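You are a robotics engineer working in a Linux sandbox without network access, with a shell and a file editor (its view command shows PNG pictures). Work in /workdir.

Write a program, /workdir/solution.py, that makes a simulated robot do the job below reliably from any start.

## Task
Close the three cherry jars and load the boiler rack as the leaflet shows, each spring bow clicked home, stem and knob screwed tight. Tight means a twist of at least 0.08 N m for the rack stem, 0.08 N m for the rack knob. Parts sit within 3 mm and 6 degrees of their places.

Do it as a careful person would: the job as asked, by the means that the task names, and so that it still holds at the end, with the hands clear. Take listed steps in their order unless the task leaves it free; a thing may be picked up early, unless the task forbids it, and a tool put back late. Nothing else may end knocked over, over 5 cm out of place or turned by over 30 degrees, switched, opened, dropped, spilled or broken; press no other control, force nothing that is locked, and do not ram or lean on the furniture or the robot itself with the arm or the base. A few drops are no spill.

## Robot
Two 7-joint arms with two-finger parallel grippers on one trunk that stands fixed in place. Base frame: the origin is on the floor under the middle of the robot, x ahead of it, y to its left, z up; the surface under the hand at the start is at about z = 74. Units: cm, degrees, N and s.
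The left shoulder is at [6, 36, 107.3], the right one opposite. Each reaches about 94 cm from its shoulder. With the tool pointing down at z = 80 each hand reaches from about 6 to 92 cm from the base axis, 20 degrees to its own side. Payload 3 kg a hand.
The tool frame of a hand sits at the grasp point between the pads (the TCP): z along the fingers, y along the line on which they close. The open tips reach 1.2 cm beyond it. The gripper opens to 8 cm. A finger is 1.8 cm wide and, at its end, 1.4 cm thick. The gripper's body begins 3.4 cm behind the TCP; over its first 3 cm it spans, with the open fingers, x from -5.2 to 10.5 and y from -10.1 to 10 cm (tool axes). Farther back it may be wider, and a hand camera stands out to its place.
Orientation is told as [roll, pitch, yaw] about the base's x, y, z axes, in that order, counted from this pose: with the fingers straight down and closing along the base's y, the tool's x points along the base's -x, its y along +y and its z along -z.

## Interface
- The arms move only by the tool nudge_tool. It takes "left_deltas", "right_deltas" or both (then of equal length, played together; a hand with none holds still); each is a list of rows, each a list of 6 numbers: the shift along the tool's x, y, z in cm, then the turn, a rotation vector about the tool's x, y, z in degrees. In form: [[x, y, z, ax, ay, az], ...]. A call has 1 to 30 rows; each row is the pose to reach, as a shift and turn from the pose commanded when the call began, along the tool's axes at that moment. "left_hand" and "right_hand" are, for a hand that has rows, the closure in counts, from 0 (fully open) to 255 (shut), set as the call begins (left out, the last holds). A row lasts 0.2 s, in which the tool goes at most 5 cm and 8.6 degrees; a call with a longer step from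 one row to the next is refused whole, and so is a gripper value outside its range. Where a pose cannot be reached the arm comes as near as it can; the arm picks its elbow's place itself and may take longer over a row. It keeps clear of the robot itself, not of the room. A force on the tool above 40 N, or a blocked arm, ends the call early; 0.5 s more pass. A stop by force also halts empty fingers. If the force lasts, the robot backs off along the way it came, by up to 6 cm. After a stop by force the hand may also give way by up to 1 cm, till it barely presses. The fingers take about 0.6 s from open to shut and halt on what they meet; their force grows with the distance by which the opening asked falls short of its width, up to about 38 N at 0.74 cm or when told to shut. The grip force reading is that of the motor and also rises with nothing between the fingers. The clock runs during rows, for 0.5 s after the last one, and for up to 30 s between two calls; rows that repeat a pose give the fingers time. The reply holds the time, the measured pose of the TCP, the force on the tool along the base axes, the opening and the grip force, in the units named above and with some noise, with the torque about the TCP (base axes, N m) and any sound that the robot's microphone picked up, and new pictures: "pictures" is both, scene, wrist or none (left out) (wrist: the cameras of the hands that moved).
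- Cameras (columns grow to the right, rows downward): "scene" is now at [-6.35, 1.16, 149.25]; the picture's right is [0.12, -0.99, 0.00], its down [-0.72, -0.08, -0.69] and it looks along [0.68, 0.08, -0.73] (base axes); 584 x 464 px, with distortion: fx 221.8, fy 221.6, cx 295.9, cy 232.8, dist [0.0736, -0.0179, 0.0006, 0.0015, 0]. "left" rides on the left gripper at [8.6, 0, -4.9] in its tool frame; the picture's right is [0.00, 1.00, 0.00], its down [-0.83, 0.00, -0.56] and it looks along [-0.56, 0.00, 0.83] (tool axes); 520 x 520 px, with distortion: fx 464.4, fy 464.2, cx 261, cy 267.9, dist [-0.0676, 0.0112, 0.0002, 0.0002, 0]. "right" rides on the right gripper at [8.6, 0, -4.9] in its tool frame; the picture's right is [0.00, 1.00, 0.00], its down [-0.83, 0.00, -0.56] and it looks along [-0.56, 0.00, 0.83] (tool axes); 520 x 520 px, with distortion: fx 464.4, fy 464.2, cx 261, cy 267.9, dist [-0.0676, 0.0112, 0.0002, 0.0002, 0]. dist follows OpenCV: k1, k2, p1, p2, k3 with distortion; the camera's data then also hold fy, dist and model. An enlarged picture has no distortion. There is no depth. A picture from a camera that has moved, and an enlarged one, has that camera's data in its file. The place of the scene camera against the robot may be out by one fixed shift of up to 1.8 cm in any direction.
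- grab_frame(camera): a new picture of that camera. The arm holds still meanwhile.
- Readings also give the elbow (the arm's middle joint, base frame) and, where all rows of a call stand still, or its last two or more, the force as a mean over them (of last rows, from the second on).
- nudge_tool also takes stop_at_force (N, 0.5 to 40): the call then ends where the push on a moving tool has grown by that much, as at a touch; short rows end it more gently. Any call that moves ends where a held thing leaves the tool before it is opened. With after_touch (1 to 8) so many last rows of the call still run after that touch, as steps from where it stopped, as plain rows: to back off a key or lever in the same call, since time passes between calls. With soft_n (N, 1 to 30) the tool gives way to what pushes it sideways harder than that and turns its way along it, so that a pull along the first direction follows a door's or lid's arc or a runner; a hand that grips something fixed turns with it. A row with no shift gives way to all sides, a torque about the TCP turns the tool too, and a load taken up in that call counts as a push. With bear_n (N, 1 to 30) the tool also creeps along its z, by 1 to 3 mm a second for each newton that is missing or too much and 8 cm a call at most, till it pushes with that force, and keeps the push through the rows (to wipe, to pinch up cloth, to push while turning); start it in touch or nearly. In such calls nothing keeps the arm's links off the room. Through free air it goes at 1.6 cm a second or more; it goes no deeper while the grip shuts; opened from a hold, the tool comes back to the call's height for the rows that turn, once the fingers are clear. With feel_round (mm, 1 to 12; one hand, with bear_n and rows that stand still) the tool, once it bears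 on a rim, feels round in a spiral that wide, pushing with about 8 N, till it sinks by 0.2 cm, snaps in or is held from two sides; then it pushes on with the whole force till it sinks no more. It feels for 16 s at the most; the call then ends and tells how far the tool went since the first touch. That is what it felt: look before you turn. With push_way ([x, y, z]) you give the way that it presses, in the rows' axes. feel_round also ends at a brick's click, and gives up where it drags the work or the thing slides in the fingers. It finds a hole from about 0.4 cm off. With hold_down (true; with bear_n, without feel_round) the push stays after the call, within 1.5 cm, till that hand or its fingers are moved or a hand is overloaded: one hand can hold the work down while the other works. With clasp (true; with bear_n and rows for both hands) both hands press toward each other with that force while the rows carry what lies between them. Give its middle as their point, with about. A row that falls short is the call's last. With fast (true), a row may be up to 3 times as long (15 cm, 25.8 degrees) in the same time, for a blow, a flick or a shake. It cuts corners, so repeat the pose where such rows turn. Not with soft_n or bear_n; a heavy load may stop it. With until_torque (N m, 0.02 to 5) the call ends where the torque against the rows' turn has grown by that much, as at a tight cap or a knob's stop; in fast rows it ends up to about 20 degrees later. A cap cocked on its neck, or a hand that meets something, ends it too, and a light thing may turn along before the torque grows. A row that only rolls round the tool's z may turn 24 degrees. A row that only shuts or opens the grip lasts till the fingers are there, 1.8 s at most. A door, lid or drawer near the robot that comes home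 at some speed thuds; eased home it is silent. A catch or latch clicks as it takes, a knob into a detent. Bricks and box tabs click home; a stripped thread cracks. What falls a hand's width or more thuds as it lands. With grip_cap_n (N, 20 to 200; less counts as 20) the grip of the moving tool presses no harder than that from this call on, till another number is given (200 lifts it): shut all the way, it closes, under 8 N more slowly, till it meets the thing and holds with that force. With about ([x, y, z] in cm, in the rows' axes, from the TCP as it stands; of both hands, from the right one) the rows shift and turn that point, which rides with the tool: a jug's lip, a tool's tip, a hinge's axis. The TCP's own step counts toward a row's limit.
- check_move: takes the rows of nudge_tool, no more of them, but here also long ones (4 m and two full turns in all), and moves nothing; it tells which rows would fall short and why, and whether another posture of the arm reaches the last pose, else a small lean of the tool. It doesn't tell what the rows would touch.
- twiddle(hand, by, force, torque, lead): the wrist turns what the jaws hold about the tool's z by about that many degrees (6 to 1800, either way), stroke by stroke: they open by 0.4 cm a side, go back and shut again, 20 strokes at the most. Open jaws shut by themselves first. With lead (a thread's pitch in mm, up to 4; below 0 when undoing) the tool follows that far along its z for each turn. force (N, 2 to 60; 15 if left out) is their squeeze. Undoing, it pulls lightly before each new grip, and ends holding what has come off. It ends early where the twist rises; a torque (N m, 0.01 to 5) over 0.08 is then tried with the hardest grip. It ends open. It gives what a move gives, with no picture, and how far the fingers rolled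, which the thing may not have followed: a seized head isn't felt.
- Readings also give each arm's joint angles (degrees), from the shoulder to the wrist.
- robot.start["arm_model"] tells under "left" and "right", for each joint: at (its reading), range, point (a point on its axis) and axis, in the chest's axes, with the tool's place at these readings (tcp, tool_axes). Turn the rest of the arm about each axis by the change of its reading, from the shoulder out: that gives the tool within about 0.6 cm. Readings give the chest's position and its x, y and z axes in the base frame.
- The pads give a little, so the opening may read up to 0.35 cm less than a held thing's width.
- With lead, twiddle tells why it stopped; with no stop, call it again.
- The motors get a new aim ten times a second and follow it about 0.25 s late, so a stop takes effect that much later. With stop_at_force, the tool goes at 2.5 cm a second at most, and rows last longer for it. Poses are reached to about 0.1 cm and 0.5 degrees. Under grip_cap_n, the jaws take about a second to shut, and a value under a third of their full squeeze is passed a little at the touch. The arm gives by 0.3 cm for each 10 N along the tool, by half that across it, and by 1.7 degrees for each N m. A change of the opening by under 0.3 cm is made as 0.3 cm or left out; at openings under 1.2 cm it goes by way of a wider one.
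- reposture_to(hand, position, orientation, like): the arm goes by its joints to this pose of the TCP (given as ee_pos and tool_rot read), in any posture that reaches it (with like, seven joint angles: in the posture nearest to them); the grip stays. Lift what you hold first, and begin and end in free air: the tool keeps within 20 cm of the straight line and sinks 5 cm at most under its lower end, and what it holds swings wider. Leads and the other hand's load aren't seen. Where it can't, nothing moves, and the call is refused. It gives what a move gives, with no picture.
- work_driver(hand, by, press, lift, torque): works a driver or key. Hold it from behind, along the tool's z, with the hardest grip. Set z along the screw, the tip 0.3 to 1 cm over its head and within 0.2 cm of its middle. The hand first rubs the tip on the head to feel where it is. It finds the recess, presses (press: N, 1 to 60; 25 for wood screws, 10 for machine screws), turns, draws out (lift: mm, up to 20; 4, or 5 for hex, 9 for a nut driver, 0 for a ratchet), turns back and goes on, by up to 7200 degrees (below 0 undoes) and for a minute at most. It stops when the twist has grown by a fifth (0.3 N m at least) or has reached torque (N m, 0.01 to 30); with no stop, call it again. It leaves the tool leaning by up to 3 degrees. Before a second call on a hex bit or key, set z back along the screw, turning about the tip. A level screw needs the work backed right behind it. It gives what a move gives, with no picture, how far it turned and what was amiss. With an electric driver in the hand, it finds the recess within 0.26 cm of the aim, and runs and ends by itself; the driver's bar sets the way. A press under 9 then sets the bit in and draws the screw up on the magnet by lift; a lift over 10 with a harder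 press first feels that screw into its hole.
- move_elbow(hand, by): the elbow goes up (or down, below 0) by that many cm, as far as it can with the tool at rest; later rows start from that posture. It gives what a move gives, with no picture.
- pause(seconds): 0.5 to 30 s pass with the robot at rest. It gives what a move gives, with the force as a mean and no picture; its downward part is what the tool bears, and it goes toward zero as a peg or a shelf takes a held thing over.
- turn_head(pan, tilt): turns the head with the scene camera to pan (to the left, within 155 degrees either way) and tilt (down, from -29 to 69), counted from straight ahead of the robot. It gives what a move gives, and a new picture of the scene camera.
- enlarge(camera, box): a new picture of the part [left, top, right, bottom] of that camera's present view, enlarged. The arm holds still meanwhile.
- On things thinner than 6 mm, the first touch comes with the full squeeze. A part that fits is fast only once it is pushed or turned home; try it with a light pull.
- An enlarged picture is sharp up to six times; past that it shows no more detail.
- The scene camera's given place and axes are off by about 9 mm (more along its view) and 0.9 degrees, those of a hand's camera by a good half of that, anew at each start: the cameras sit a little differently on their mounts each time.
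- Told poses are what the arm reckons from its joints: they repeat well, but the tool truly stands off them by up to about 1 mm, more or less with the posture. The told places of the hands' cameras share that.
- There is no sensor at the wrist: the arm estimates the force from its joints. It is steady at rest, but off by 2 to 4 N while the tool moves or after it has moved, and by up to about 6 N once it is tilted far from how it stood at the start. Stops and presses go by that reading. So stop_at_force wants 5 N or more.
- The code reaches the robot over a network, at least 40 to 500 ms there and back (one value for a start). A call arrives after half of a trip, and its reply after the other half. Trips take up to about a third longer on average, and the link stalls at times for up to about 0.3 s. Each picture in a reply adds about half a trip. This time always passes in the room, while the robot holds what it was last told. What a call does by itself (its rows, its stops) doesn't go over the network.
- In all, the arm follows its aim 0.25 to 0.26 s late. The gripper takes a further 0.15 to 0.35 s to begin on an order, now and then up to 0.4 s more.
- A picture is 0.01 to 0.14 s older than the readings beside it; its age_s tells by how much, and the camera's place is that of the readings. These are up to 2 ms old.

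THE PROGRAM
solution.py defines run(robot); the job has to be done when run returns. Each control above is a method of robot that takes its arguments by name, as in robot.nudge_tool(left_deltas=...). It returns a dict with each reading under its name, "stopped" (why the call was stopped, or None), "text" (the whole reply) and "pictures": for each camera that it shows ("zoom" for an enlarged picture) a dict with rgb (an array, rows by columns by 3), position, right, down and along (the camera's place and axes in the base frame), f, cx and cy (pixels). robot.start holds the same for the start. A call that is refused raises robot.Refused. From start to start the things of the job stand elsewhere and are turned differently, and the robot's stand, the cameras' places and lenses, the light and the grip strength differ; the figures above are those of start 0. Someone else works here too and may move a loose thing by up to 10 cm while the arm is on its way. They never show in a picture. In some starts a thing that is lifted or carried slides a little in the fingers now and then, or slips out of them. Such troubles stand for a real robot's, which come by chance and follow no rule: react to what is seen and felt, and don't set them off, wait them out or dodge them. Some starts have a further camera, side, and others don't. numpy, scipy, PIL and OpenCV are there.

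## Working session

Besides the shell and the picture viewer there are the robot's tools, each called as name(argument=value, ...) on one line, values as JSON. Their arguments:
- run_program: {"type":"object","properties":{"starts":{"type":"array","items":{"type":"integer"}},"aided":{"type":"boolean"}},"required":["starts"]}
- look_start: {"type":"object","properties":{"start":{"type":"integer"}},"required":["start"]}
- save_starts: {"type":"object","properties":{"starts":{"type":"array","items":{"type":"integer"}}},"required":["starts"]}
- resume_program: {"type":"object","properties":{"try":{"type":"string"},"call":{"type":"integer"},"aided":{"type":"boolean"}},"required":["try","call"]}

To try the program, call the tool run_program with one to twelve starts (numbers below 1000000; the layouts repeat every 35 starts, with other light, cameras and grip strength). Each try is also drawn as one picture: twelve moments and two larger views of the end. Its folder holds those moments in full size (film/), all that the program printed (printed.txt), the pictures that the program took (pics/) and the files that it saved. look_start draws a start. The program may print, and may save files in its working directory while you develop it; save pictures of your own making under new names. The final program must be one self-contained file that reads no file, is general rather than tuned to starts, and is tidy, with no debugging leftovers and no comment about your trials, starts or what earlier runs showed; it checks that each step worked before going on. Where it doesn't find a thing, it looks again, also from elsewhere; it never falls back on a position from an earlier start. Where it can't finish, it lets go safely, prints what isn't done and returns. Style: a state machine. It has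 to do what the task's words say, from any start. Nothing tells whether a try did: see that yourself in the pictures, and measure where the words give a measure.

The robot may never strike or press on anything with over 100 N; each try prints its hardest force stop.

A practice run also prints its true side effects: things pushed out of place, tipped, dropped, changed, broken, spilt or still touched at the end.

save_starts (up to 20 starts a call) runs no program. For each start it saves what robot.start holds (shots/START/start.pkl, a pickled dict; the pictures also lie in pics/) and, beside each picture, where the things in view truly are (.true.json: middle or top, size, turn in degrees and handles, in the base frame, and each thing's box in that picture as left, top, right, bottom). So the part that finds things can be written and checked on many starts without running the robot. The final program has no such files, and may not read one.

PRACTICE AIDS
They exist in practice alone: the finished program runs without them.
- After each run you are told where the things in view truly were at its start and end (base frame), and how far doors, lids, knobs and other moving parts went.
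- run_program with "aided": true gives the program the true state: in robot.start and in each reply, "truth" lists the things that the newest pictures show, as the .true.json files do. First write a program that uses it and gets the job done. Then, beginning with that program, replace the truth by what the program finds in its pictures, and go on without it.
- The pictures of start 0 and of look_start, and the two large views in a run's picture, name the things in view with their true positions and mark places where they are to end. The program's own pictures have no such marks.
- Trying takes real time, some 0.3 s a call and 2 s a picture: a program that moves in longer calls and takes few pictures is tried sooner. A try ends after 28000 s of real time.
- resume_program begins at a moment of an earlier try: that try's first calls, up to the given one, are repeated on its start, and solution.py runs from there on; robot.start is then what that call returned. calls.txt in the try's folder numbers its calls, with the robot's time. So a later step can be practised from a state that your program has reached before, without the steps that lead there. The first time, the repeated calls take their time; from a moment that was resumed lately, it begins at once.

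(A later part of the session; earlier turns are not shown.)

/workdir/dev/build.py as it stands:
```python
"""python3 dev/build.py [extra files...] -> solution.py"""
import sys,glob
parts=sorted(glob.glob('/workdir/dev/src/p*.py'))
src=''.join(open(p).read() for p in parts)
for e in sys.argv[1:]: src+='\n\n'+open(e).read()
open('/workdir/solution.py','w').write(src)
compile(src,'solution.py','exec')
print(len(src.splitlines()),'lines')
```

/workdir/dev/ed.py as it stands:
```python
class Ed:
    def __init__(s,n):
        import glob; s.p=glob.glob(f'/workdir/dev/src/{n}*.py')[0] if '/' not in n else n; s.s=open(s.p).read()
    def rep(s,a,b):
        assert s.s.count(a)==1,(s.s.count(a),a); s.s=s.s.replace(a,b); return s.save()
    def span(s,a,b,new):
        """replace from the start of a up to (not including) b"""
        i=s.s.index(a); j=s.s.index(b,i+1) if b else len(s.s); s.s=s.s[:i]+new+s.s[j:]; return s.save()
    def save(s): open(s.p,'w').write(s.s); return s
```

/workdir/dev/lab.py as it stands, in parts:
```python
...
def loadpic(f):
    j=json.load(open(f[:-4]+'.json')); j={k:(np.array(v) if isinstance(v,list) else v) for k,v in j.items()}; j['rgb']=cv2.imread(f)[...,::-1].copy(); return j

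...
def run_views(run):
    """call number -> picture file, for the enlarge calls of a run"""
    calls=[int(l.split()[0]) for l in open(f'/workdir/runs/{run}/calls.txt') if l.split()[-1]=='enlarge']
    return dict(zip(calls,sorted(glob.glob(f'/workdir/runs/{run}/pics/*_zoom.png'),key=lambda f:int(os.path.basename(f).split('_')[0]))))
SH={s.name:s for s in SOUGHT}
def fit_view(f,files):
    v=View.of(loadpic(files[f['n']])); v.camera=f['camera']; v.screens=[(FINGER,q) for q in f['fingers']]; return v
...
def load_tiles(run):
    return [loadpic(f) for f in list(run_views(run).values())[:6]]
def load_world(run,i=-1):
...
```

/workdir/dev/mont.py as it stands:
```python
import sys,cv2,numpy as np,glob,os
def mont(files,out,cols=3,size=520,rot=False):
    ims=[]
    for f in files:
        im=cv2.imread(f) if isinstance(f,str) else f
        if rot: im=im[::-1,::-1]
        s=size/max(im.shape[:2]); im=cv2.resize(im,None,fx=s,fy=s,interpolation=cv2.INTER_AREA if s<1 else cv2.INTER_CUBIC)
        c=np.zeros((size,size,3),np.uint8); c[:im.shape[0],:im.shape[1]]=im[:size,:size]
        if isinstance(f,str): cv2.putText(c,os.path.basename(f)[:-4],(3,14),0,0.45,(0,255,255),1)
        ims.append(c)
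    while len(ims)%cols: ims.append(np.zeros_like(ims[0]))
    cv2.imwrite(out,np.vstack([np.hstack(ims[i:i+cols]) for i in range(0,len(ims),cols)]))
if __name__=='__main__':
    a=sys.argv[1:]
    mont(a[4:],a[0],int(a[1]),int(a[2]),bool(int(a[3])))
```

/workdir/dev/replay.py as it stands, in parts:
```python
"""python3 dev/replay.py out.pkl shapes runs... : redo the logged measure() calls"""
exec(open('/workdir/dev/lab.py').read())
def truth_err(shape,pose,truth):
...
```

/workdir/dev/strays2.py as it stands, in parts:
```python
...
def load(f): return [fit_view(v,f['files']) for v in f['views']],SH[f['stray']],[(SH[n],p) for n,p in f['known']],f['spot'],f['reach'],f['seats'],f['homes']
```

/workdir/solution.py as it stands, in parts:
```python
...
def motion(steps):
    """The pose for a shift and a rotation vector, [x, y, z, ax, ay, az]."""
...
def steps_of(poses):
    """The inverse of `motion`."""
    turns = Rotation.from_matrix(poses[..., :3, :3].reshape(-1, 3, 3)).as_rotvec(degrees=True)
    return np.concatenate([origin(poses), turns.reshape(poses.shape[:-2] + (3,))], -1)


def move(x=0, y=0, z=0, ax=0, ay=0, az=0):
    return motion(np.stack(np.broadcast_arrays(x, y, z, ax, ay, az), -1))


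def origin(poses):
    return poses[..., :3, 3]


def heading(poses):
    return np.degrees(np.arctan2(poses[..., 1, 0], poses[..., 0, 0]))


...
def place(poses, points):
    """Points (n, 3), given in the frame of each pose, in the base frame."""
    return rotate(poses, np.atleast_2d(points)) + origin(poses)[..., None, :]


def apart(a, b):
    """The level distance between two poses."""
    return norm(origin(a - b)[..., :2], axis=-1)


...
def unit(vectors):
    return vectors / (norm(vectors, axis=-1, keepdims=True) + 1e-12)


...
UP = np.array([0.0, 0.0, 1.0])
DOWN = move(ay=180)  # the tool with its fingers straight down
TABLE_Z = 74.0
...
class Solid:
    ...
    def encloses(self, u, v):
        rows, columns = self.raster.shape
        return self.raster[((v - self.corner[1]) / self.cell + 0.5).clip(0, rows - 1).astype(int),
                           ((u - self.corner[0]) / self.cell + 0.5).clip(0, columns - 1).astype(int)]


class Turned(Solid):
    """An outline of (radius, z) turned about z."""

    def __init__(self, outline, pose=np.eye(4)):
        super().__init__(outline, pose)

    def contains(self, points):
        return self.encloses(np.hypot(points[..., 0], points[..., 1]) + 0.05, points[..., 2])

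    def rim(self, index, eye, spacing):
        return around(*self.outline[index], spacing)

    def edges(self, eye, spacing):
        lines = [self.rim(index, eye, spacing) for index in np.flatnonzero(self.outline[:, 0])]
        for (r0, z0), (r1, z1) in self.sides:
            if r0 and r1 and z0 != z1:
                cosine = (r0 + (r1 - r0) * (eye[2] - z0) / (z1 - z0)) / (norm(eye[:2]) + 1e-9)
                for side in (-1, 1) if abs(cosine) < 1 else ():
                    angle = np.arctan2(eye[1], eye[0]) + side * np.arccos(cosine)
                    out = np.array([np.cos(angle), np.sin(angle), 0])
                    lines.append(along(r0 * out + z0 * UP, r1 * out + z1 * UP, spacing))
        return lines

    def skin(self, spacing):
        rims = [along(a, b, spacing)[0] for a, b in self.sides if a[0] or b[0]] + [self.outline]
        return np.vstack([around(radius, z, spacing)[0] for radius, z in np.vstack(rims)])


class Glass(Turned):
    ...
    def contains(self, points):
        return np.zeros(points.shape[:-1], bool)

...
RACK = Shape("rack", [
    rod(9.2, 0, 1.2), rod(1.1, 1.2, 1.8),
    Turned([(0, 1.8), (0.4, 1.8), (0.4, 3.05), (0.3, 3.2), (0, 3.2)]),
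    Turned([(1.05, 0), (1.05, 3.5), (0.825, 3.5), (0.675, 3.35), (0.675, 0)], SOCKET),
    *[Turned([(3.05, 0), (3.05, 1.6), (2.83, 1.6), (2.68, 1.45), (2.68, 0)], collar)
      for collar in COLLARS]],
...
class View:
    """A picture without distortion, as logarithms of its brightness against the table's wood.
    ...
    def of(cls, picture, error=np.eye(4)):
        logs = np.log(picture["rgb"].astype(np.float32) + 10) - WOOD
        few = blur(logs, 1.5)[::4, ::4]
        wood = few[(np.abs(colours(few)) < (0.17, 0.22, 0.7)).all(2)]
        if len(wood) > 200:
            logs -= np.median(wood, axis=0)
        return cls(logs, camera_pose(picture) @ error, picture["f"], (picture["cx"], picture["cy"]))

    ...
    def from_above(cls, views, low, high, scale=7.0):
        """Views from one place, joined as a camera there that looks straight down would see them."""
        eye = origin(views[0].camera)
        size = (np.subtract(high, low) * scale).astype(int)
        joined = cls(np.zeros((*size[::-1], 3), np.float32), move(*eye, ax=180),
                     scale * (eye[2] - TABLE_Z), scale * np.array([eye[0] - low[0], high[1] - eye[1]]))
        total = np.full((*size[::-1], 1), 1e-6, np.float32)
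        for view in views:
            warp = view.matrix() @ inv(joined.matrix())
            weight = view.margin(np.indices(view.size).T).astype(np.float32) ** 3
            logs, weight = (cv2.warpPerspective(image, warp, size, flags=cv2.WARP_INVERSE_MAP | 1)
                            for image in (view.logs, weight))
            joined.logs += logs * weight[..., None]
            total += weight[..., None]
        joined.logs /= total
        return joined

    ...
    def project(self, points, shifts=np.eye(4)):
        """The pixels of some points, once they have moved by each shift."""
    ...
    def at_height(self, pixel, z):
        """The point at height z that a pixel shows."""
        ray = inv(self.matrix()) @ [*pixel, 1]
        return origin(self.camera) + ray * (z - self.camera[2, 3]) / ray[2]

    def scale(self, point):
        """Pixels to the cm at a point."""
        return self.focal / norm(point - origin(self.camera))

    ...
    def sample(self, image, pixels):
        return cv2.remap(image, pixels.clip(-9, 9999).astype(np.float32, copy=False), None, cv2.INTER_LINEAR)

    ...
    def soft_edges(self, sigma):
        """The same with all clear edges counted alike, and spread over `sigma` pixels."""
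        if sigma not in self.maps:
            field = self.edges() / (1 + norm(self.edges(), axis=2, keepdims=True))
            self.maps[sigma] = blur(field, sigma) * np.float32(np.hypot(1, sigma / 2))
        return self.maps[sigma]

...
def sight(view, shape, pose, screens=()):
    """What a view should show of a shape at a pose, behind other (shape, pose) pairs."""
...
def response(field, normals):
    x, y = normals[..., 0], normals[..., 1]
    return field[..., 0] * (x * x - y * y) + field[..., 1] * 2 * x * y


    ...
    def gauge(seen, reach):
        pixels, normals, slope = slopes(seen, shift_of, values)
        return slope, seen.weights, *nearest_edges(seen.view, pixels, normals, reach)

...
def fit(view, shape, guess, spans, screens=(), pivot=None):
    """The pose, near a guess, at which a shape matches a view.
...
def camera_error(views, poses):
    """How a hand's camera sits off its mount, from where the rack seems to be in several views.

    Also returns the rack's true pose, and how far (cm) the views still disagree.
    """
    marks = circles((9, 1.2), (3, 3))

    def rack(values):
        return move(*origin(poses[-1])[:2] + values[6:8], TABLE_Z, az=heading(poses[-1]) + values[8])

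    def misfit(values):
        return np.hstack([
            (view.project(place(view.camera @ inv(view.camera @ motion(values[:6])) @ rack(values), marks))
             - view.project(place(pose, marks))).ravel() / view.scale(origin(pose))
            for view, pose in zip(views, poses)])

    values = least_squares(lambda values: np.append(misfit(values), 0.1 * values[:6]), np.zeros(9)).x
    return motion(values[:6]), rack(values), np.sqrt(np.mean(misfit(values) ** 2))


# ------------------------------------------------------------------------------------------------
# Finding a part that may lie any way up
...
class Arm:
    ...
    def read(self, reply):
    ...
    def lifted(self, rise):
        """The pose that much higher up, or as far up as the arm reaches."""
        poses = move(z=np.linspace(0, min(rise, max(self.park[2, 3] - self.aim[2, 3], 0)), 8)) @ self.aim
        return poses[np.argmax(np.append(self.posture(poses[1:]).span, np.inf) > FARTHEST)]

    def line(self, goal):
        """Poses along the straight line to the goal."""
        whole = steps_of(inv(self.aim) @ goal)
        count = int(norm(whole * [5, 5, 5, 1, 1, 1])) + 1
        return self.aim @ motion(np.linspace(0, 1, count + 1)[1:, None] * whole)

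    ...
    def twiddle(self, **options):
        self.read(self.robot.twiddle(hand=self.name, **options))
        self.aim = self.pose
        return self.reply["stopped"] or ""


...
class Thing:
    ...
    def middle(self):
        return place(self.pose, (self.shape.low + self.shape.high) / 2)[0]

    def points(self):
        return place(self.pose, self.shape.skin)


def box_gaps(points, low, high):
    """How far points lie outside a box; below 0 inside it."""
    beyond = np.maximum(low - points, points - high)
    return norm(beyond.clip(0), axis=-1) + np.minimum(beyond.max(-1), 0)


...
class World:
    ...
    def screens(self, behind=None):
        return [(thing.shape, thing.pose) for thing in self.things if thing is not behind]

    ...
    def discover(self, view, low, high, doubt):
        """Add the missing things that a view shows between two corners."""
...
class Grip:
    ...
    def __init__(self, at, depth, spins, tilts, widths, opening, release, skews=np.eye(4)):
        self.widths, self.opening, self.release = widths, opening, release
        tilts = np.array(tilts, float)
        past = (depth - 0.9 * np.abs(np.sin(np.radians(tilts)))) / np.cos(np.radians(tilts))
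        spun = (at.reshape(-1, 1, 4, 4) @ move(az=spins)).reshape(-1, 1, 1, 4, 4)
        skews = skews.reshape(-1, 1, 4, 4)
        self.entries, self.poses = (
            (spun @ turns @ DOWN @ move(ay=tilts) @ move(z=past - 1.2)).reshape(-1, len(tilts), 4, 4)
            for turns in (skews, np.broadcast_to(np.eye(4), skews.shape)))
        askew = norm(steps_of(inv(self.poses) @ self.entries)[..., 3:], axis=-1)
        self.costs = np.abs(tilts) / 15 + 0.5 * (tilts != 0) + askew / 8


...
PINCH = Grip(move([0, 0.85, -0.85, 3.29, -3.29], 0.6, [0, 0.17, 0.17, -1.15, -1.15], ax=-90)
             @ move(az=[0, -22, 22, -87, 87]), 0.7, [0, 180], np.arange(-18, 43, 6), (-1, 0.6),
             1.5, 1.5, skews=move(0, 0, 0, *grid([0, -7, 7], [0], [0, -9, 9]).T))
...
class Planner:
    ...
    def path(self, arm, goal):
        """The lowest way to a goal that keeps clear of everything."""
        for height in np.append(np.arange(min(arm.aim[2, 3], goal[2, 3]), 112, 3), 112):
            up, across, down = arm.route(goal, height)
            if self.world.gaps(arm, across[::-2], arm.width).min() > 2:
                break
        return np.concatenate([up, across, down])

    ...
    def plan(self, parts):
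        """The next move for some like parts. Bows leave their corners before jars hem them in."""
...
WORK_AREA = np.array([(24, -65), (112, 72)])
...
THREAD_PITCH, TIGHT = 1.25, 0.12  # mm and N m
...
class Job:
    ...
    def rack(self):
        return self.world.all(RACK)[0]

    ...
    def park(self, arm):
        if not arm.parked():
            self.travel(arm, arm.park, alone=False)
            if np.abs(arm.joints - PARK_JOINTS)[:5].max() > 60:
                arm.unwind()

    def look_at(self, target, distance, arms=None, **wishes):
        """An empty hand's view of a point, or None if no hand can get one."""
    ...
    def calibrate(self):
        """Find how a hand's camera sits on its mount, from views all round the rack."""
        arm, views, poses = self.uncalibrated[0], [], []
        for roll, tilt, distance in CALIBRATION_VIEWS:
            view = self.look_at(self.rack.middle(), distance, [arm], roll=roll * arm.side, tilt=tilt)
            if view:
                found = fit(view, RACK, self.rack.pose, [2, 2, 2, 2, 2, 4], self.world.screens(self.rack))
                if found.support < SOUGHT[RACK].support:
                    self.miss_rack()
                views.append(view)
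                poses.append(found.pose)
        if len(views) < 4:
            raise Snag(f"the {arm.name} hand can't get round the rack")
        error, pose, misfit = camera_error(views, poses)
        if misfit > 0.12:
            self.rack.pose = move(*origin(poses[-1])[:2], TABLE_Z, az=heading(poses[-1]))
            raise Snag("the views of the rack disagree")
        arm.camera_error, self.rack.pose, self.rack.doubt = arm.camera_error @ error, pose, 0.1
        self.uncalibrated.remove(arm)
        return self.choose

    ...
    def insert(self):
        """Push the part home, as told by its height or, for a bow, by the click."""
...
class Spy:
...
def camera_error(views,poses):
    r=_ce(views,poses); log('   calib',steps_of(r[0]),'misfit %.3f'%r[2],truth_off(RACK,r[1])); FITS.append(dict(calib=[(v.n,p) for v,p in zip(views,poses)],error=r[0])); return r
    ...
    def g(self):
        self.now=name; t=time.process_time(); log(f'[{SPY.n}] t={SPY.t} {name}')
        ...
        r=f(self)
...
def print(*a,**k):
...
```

```bash
cd /workdir; awk 'length>100 {print FILENAME":"FNR": "length": "$0}' dev/src/p*.py | sed 's#dev/src/##'; python3 dev/build.py; python3 -m pyflakes solution.py 2>&1 | head
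```

```text
p1_shapes.py:37: 101:                            ((u - self.corner[0]) / self.cell + 0.5).clip(0, columns - 1).astype(int)]
p1_shapes.py:69: 102:     """A turned body that hides nothing, and shows an edge only where its wall curves out of sight."""
p1_shapes.py:89: 101:         between = (points[..., 2] > self.levels[0] + 0.03) & (points[..., 2] < self.levels[1] - 0.03)
p1_shapes.py:148: 104:         return np.any([solid.contains(place(inv(solid.pose), points)) for solid in self.solids], axis=0)
p2_vision.py:65: 101:         """Views from one place, joined as a camera there that looks straight down would see them."""
p2_vision.py:69: 103:                      scale * (eye[2] - TABLE_Z), scale * np.array([eye[0] - low[0], high[1] - eye[1]]))
p2_vision.py:109: 109:         return cv2.remap(image, pixels.clip(-9, 9999).astype(np.float32, copy=False), None, cv2.INTER_LINEAR)
p2_vision.py:147: 101:         """This view less the edges of known things, and the colours that they share with a shape."""
p2_vision.py:234: 101:         scores = np.average(response(seen.view.sample(seen.view.soft_edges(sigma), pixels), normals),
p2_vision.py:266: 102:         slope, worth, gaps, clear = map(np.concatenate, zip(*[gauge(seen, reach) for seen in sights]))
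p2_vision.py:351: 101:         return move(*origin(poses[-1])[:2] + values[6:8], TABLE_Z, az=heading(poses[-1]) + values[8])
p2_vision.py:355: 107:             (view.project(place(view.camera @ inv(view.camera @ motion(values[:6])) @ rack(values), marks))
p2_vision.py:359: 101:     values = least_squares(lambda values: np.append(misfit(values), 0.1 * values[:6]), np.zeros(9)).x
p3_arms.py:45: 101:         self.pose, self.aim, self.bias = (pose @ change for pose in (self.pose, self.aim, self.bias))
p3_arms.py:71: 105:             from_elbow, forearm = (np.cos(angle) * line - np.sin(angle) * unit(UP - line[..., 2:] * line)
p3_arms.py:120: 105:         poses = move(z=np.linspace(0, min(rise, max(self.park[2, 3] - self.aim[2, 3], 0)), 8)) @ self.aim
p4_world.py:196: 102:             beside = norm(points[:, :2] - origin(at)[:2], axis=1) > min(part.shape.radius, 2.9) + 0.15
p4_world.py:205: 102:             floor = min(body, tip, *(place(tool @ load.local, load.shape.hull)[:, 2] if load else ()))
p4_world.py:211: 101:                 each.append(box_gaps(place(inv(load.local), local), load.shape.low, load.shape.high))
p5_plan.py:22: 101:             (spun @ turns @ DOWN @ move(ay=tilts) @ move(z=past - 1.2)).reshape(-1, len(tilts), 4, 4)
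p5_plan.py:42: 102:     """Points on a part's axis to take it by from its y; the camera points up (1) or down the axis."""
p5_plan.py:219: 101:                 # A ring held the other way round is hard to see; other parts can be put at any spin.
p6_job.py:119: 102:                 tiles.append(View.of(self.robot.enlarge(camera="scene", box=box)["pictures"]["zoom"]))
p6_job.py:136: 107:         places = ([pose for pose in poses if apart(pose, move(*spot)) < reach] for poses in (seats, homes))
p6_job.py:217: 101:             view = self.look_at(self.rack.middle(), distance, [arm], roll=roll * arm.side, tilt=tilt)
p6_job.py:219: 106:                 found = fit(view, RACK, self.rack.pose, [2, 2, 2, 2, 2, 4], self.world.screens(self.rack))
p6_job.py:362: 102:         spans = [0.8, 0.2, 0.5, 8, 12, 8] if self.plan.grip is PINCH else [0.5, 0.1, 0.5, 1.5, 6, 1.5]
p6_job.py:424: 103:         tight = any("torque" in arm.twiddle(by=720, lead=THREAD_PITCH, torque=TIGHT) for _ in range(6))
p6_job.py:486: 102:         print(f"Not in place: {undone}." if undone else "The jars are closed and the rack is loaded.")
2100 lines
python3.13: No module named pyflakes
```

```bash
cd /workdir; cat > /tmp/e.py <<'E'
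import sys; sys.path.insert(0,'/workdir/dev')
from ed import Ed
p=Ed('p1')
p.span('        rows, columns = self.raster.shape','\n\nclass Turned','''        column, row = (((value - corner) / self.cell + 0.5).clip(0, size - 1).astype(int)
                       for value, corner, size in zip((u, v), self.corner, self.raster.T.shape))
        return self.raster[row, column]
''')
p.rep('A turned body that hides nothing, and shows an edge only where its wall curves out of sight.','A turned body that hides nothing, and has edges only where its wall curves out of sight.')
p.rep('''        between = (points[..., 2] > self.levels[0] + 0.03) & (points[..., 2] < self.levels[1] - 0.03)
        return between & self.encloses(points[..., 0], points[..., 1])''','''        x, y, z = np.moveaxis(points, -1, 0)
        return (z > self.levels[0] + 0.03) & (z < self.levels[1] - 0.03) & self.encloses(x, y)''')
p.rep('''np.any([solid.contains(place(inv(solid.pose), points)) for solid in self.solids], axis=0)''','''np.any([solid.contains(place(inv(solid.pose), points)) for solid in self.solids], 0)''')
p=Ed('p2_')
p.rep('''Views from one place, joined as a camera there that looks straight down would see them.''','''Views from one place, joined into that of a camera there that looks straight down.''')
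p.rep('''        joined = cls(np.zeros((*size[::-1], 3), np.float32), move(*eye, ax=180),
                     scale * (eye[2] - TABLE_Z), scale * np.array([eye[0] - low[0], high[1] - eye[1]]))''','''        centre = scale * np.array([eye[0] - low[0], high[1] - eye[1]])
        joined = cls(np.zeros((*size[::-1], 3), np.float32), move(*eye, ax=180),
                     scale * (eye[2] - TABLE_Z), centre)''')
p.rep('''        return cv2.remap(image, pixels.clip(-9, 9999).astype(np.float32, copy=False), None, cv2.INTER_LINEAR)''','''        pixels = pixels.clip(-9, 9999).astype(np.float32, copy=False)
        return cv2.remap(image, pixels, None, cv2.INTER_LINEAR)''')
p.rep('''This view less the edges of known things, and the colours that they share with a shape.''','''This view less the edges of known things, and the colours they share with a shape.''')
p.rep('''        scores = np.average(response(seen.view.sample(seen.view.soft_edges(sigma), pixels), normals),
                            axis=1, weights=seen.weights[::every])''','''        edges = response(seen.view.sample(seen.view.soft_edges(sigma), pixels), normals)
        scores = np.average(edges, axis=1, weights=seen.weights[::every])''')
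p.rep('''        slope, worth, gaps, clear = map(np.concatenate, zip(*[gauge(seen, reach) for seen in sights]))''','''        gauges = [gauge(seen, reach) for seen in sights]
        slope, worth, gaps, clear = map(np.concatenate, zip(*gauges))''')
p.span('    def rack(values):','    return motion(values[:6]), rack','''    def rack(values):
        x, y = origin(poses[-1])[:2] + values[6:8]
        return move(x, y, TABLE_Z, az=heading(poses[-1]) + values[8])

    def misfit(values):
        offsets = []
        for view, pose in zip(views, poses):
            seeming = view.camera @ inv(view.camera @ motion(values[:6])) @ rack(values)
            pixels = view.project(place(seeming, marks)) - view.project(place(pose, marks))
            offsets.append(pixels / view.scale(origin(pose)))
        return np.ravel(offsets)

    values = least_squares(lambda trial: np.append(misfit(trial), 0.1 * trial[:6]), np.zeros(9)).x
''')
p=Ed('p3')
p.rep('''        self.pose, self.aim, self.bias = (pose @ change for pose in (self.pose, self.aim, self.bias))''','''        self.pose, self.aim, self.bias = np.array([self.pose, self.aim, self.bias]) @ change''')
p.rep('''            from_elbow, forearm = (np.cos(angle) * line - np.sin(angle) * unit(UP - line[..., 2:] * line)
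''','''            upward = unit(UP - line[..., 2:] * line)
            from_elbow, forearm = (np.cos(angle) * line - np.sin(angle) * upward
''')
p.rep('''        poses = move(z=np.linspace(0, min(rise, max(self.park[2, 3] - self.aim[2, 3], 0)), 8)) @ self.aim
''','''        rise = np.clip(self.park[2, 3] - self.aim[2, 3], 0, rise)
        poses = move(z=np.linspace(0, rise, 8)) @ self.aim
''')
p=Ed('p4')
p.rep('''            beside = norm(points[:, :2] - origin(at)[:2], axis=1) > min(part.shape.radius, 2.9) + 0.15
''','''            beside = norm((points - origin(at))[:, :2], axis=1) > min(part.shape.radius, 2.9) + 0.15
''')
p.rep('''            floor = min(body, tip, *(place(tool @ load.local, load.shape.hull)[:, 2] if load else ()))
''','''            hanging = place(tool @ load.local, load.shape.hull)[:, 2] if load else ()
            floor = min(body, tip, *hanging)
''')
p.rep('''                each.append(box_gaps(place(inv(load.local), local), load.shape.low, load.shape.high))''','''                each += [box_gaps(place(inv(load.local), local), load.shape.low, load.shape.high)]''')
p=Ed('p5')
p.rep('''        self.entries, self.poses = (
            (spun @ turns @ DOWN @ move(ay=tilts) @ move(z=past - 1.2)).reshape(-1, len(tilts), 4, 4)
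''','''        tilted = DOWN @ move(ay=tilts) @ move(z=past - 1.2)
        self.entries, self.poses = (
            (spun @ turns @ tilted).reshape(-1, len(tilts), 4, 4)
''')
p.rep('''Points on a part's axis to take it by from its y; the camera points up (1) or down the axis.''','''Points on a part's axis to take it by from its y, the camera up (1) or down (-1) the axis.''')
p.rep('''# A ring held the other way round is hard to see; other parts can be put at any spin.''','''# A ring held the other way round is hard to see; other parts go on at any spin.''')
p=Ed('p6')
p.rep('''                tiles.append(View.of(self.robot.enlarge(camera="scene", box=box)["pictures"]["zoom"]))''','''                reply = self.robot.enlarge(camera="scene", box=box)
                tiles.append(View.of(reply["pictures"]["zoom"]))''')
p.rep('''        places = ([pose for pose in poses if apart(pose, move(*spot)) < reach] for poses in (seats, homes))
''','''        places = ([pose for pose in poses if apart(pose, move(*spot)) < reach]
                  for poses in (seats, homes))
''')
p.rep('''        arm, views, poses = self.uncalibrated[0], [], []
''','''        arm, rack, views, poses = self.uncalibrated[0], self.rack, [], []
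''')
p.rep('''self.look_at(self.rack.middle(), distance, [arm], roll''','''self.look_at(rack.middle(), distance, [arm], roll''')
p.rep('''fit(view, RACK, self.rack.pose, [2, 2, 2, 2, 2, 4], self.world.screens(self.rack))''','''fit(view, RACK, rack.pose, [2, 2, 2, 2, 2, 4], self.world.screens(rack))''')
p.rep('''            self.rack.pose = move(*origin(poses[-1])[:2], TABLE_Z''','''            rack.pose = move(*origin(poses[-1])[:2], TABLE_Z''')
p.rep('''arm.camera_error, self.rack.pose, self.rack.doubt = arm''','''arm.camera_error, rack.pose, rack.doubt = arm''')
p.rep('''        spans = [0.8, 0.2, 0.5, 8, 12, 8] if self.plan.grip is PINCH else [0.5, 0.1, 0.5, 1.5, 6, 1.5]
''','''        pinched = self.plan.grip is PINCH
        spans = [0.8, 0.2, 0.5, 8, 12, 8] if pinched else [0.5, 0.1, 0.5, 1.5, 6, 1.5]
''')
p.rep('''        tight = any("torque" in arm.twiddle(by=720, lead=THREAD_PITCH, torque=TIGHT) for _ in range(6))
''','''        stops = (arm.twiddle(by=720, lead=THREAD_PITCH, torque=TIGHT) for _ in range(6))
        tight = any("torque" in stop for stop in stops)
''')
p.rep('''        print(f"Not in place: {undone}." if undone else "The jars are closed and the rack is loaded.")''','''        print(f"Not in place: {undone}." if undone else "The jars are closed, the rack is loaded.")''')
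E
python3 /tmp/e.py;  awk 'length>100 {print FILENAME":"FNR": "length": "$0}' dev/src/p*.py | sed 's#dev/src/##'; python3 dev/build.py; cat > dev/unused.py <<'E'
import ast,collections
t=ast.parse(open('/workdir/solution.py').read())
loads=collections.Counter(n.id for n in ast.walk(t) if isinstance(n,ast.Name) and isinstance(n.ctx,ast.Load))+collections.Counter(n.attr for n in ast.walk(t) if isinstance(n,ast.Attribute) and isinstance(n.ctx,ast.Load))
defs=[n.name for n in ast.walk(t) if isinstance(n,(ast.FunctionDef,ast.ClassDef))]+[n.id for n in ast.walk(t) if isinstance(n,ast.Name) and isinstance(n.ctx,ast.Store)]+[n.attr for n in ast.walk(t) if isinstance(n,ast.Attribute) and isinstance(n.ctx,ast.Store)]+[a.asname or a.name for n in ast.walk(t) if isinstance(n,(ast.Import,ast.ImportFrom)) for a in n.names]
print('unused:',sorted({d for d in defs if not loads[d]}))
import builtins
args={a.arg for n in ast.walk(t) if isinstance(n,ast.arguments) for a in n.args+n.kwonlyargs+[x for x in(n.vararg,n.kwarg) if x]}|{n.name for n in ast.walk(t) if isinstance(n,ast.ExceptHandler)}
print('undefined:',sorted({n.id for n in ast.walk(t) if isinstance(n,ast.Name)}-set(defs)-args-set(dir(builtins))))
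E
python3 dev/unused.py; cat dev/replay.py | head -30
```

```text
2114 lines
unused: ['_', 'at_height']
undefined: []
"""python3 dev/replay.py out.pkl shapes runs... : redo the logged measure() calls"""
exec(open('/workdir/dev/lab.py').read())
def truth_err(shape,pose,truth):
    T=[t for t in truth or [] if NAMES.get(t['name']) is shape]
    if not T: return None
    c=place(pose,{RACK:[0,0,2.35],RING:[.5,0,.1],BOW:[0,0,-.93]}.get(shape,(shape.low+shape.high)*[0,0,.5]))[0]
    t=min(T,key=lambda t:norm(c-t['centre'])); dy=heading(pose)-t['yaw']-(30 if shape is RACK else 0)
    if shape is BOW: dy=wrap(2*dy)/2
    return np.r_[c-t['centre'],wrap(dy) if shape.period else 0,lean(pose)-t['tilt']]
def replay(f,files):
    v=fit_view(f,files); W=World([Thing(SH[n],p,.1) for n,p in f['screens']]); t=Thing(SH[f['shape']],f['guess'],.1 if f['state'] not in('review','anchor') else 2); W.things.append(t)
    global fit
    got=[]; f0=fit
    def spy(*a,**k): got.append(f0(*a,**k)); return got[-1]
    fit=spy
    try: ok=W.measure(v,t,f['spans'],f['pivot'])
    finally: fit=f0
    g=next((g for g in got if norm(g.pose-t.pose)<1e-6),got[0])
    return ok,g,v
if __name__=='__main__':
    out=[]
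    for r in sys.argv[3:]:
        r=os.path.basename(r); F=pickle.load(open(f'/workdir/runs/{r}/fits.pkl','rb')); files=run_views(r)
        for f in F[:260]:
            if f.get('shape') in sys.argv[2].split(',') and f['ok']:
                ok,g,_=replay(f,files); out.append((r,f['n'],f['shape'],f['state'],f['held'],ok,g.support,truth_err(SH[f['shape']],g.pose,f['truth']),f['support'],truth_err(SH[f['shape']],f['pose'],f['truth'])))
    pickle.dump(out,open(sys.argv[1],'wb'))
    for key in sorted({o[2:5] for o in out}):
        O=[o for o in out if o[2:5]==key and o[7] is not None]
        if not O: continue
```

```bash
cd /workdir; cat > /tmp/e.py <<'E'
import sys; sys.path.insert(0,'/workdir/dev')
from ed import Ed
Ed('p2_').span('    def at_height(','    def scale(','')
E
python3 /tmp/e.py; python3 dev/build.py; cat > /tmp/p.py <<'E'
import sys; sys.path.insert(0,'/workdir/dev')
from lab import *
run='038_start192'; F=pickle.load(open(f'/workdir/runs/{run}/fits.pkl','rb')); files=run_views(run)
c=[f for f in F if 'calib' in f][0]
r=camera_error([View.of(loadpic(files[n])) for n,p in c['calib']],[p for n,p in c['calib']]); print(steps_of(r[0]),steps_of(c['error']),r[2])
for f in [f for f in F if f.get('shape')][::12]:
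    v=fit_view(f,files); g=fit(v,SH[f['shape']],f['guess'],f['spans'],[(SH[n],p) for n,p in f['screens']],f['pivot']); print(f['shape'],round(g.support,2),round(f['support'],2),origin(g.pose-f['pose']))
W,arms=load_world(run); print(origin(arms[0].lifted(7)),origin(arms[0].aim))
t=View.from_above([View.of(p) for p in load_tiles(run)],WORK_AREA[0]-[4,10],WORK_AREA[1]+[38,13]); W=World(); W.discover(t,*WORK_AREA,doubt=5); print([x.shape.name for x in W.things])
E
python3 /tmp/p.py; cp solution.py dev/final_a.py
```

```text
2109 lines
[ 0.48 -0.42 -0.05 -0.25  0.65  0.3 ] [ 0.48 -0.42 -0.05 -0.25  0.65  0.3 ] 0.009436667698523795
rack 0.64 0.64 [0. 0. 0.]
bow 0.73 0.73 [0. 0. 0.]
bow 0.88 0.88 [ 0.   -0.02  0.01]
bow 0.83 0.81 [-0.06 -0.04 -0.05]
jar 0.56 0.56 [-0. -0. -0.]
ring 0.82 0.82 [-0.  0. -0.]
ring 0.73 0.73 [0. 0. 0.]
lid 0.74 0.74 [0. 0. 0.]
ring 0.83 0.83 [-0.    0.   -0.02]
lid 0.76 0.76 [ 0. -0.  0.]
jar 0.53 0.53 [ 0.  0. -0.]
rack 0.65 0.65 [ 0.  0. -0.]
rack 0.58 0.58 [ 0.  0. -0.]
rack 0.6 0.6 [ 0.  0. -0.]
rack 0.6 0.6 [ 0. -0. -0.]
stem 0.75 0.74 [-0.    0.01 -0.  ]
[ 62.22  25.44 111.84] [ 62.22  25.44 104.84]
['leaflet', 'bowl', 'rack', 'thermometer', 'knob', 'holder', 'stem', 'jar', 'jar', 'jar', 'ring', 'ring', 'ring', 'tray', 'lid', 'lid', 'lid', 'bow stand', 'bow', 'bow']
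```

```bash
cd /workdir; python3 dev/build.py dev/x_dev.py
```

```text
2195 lines
```

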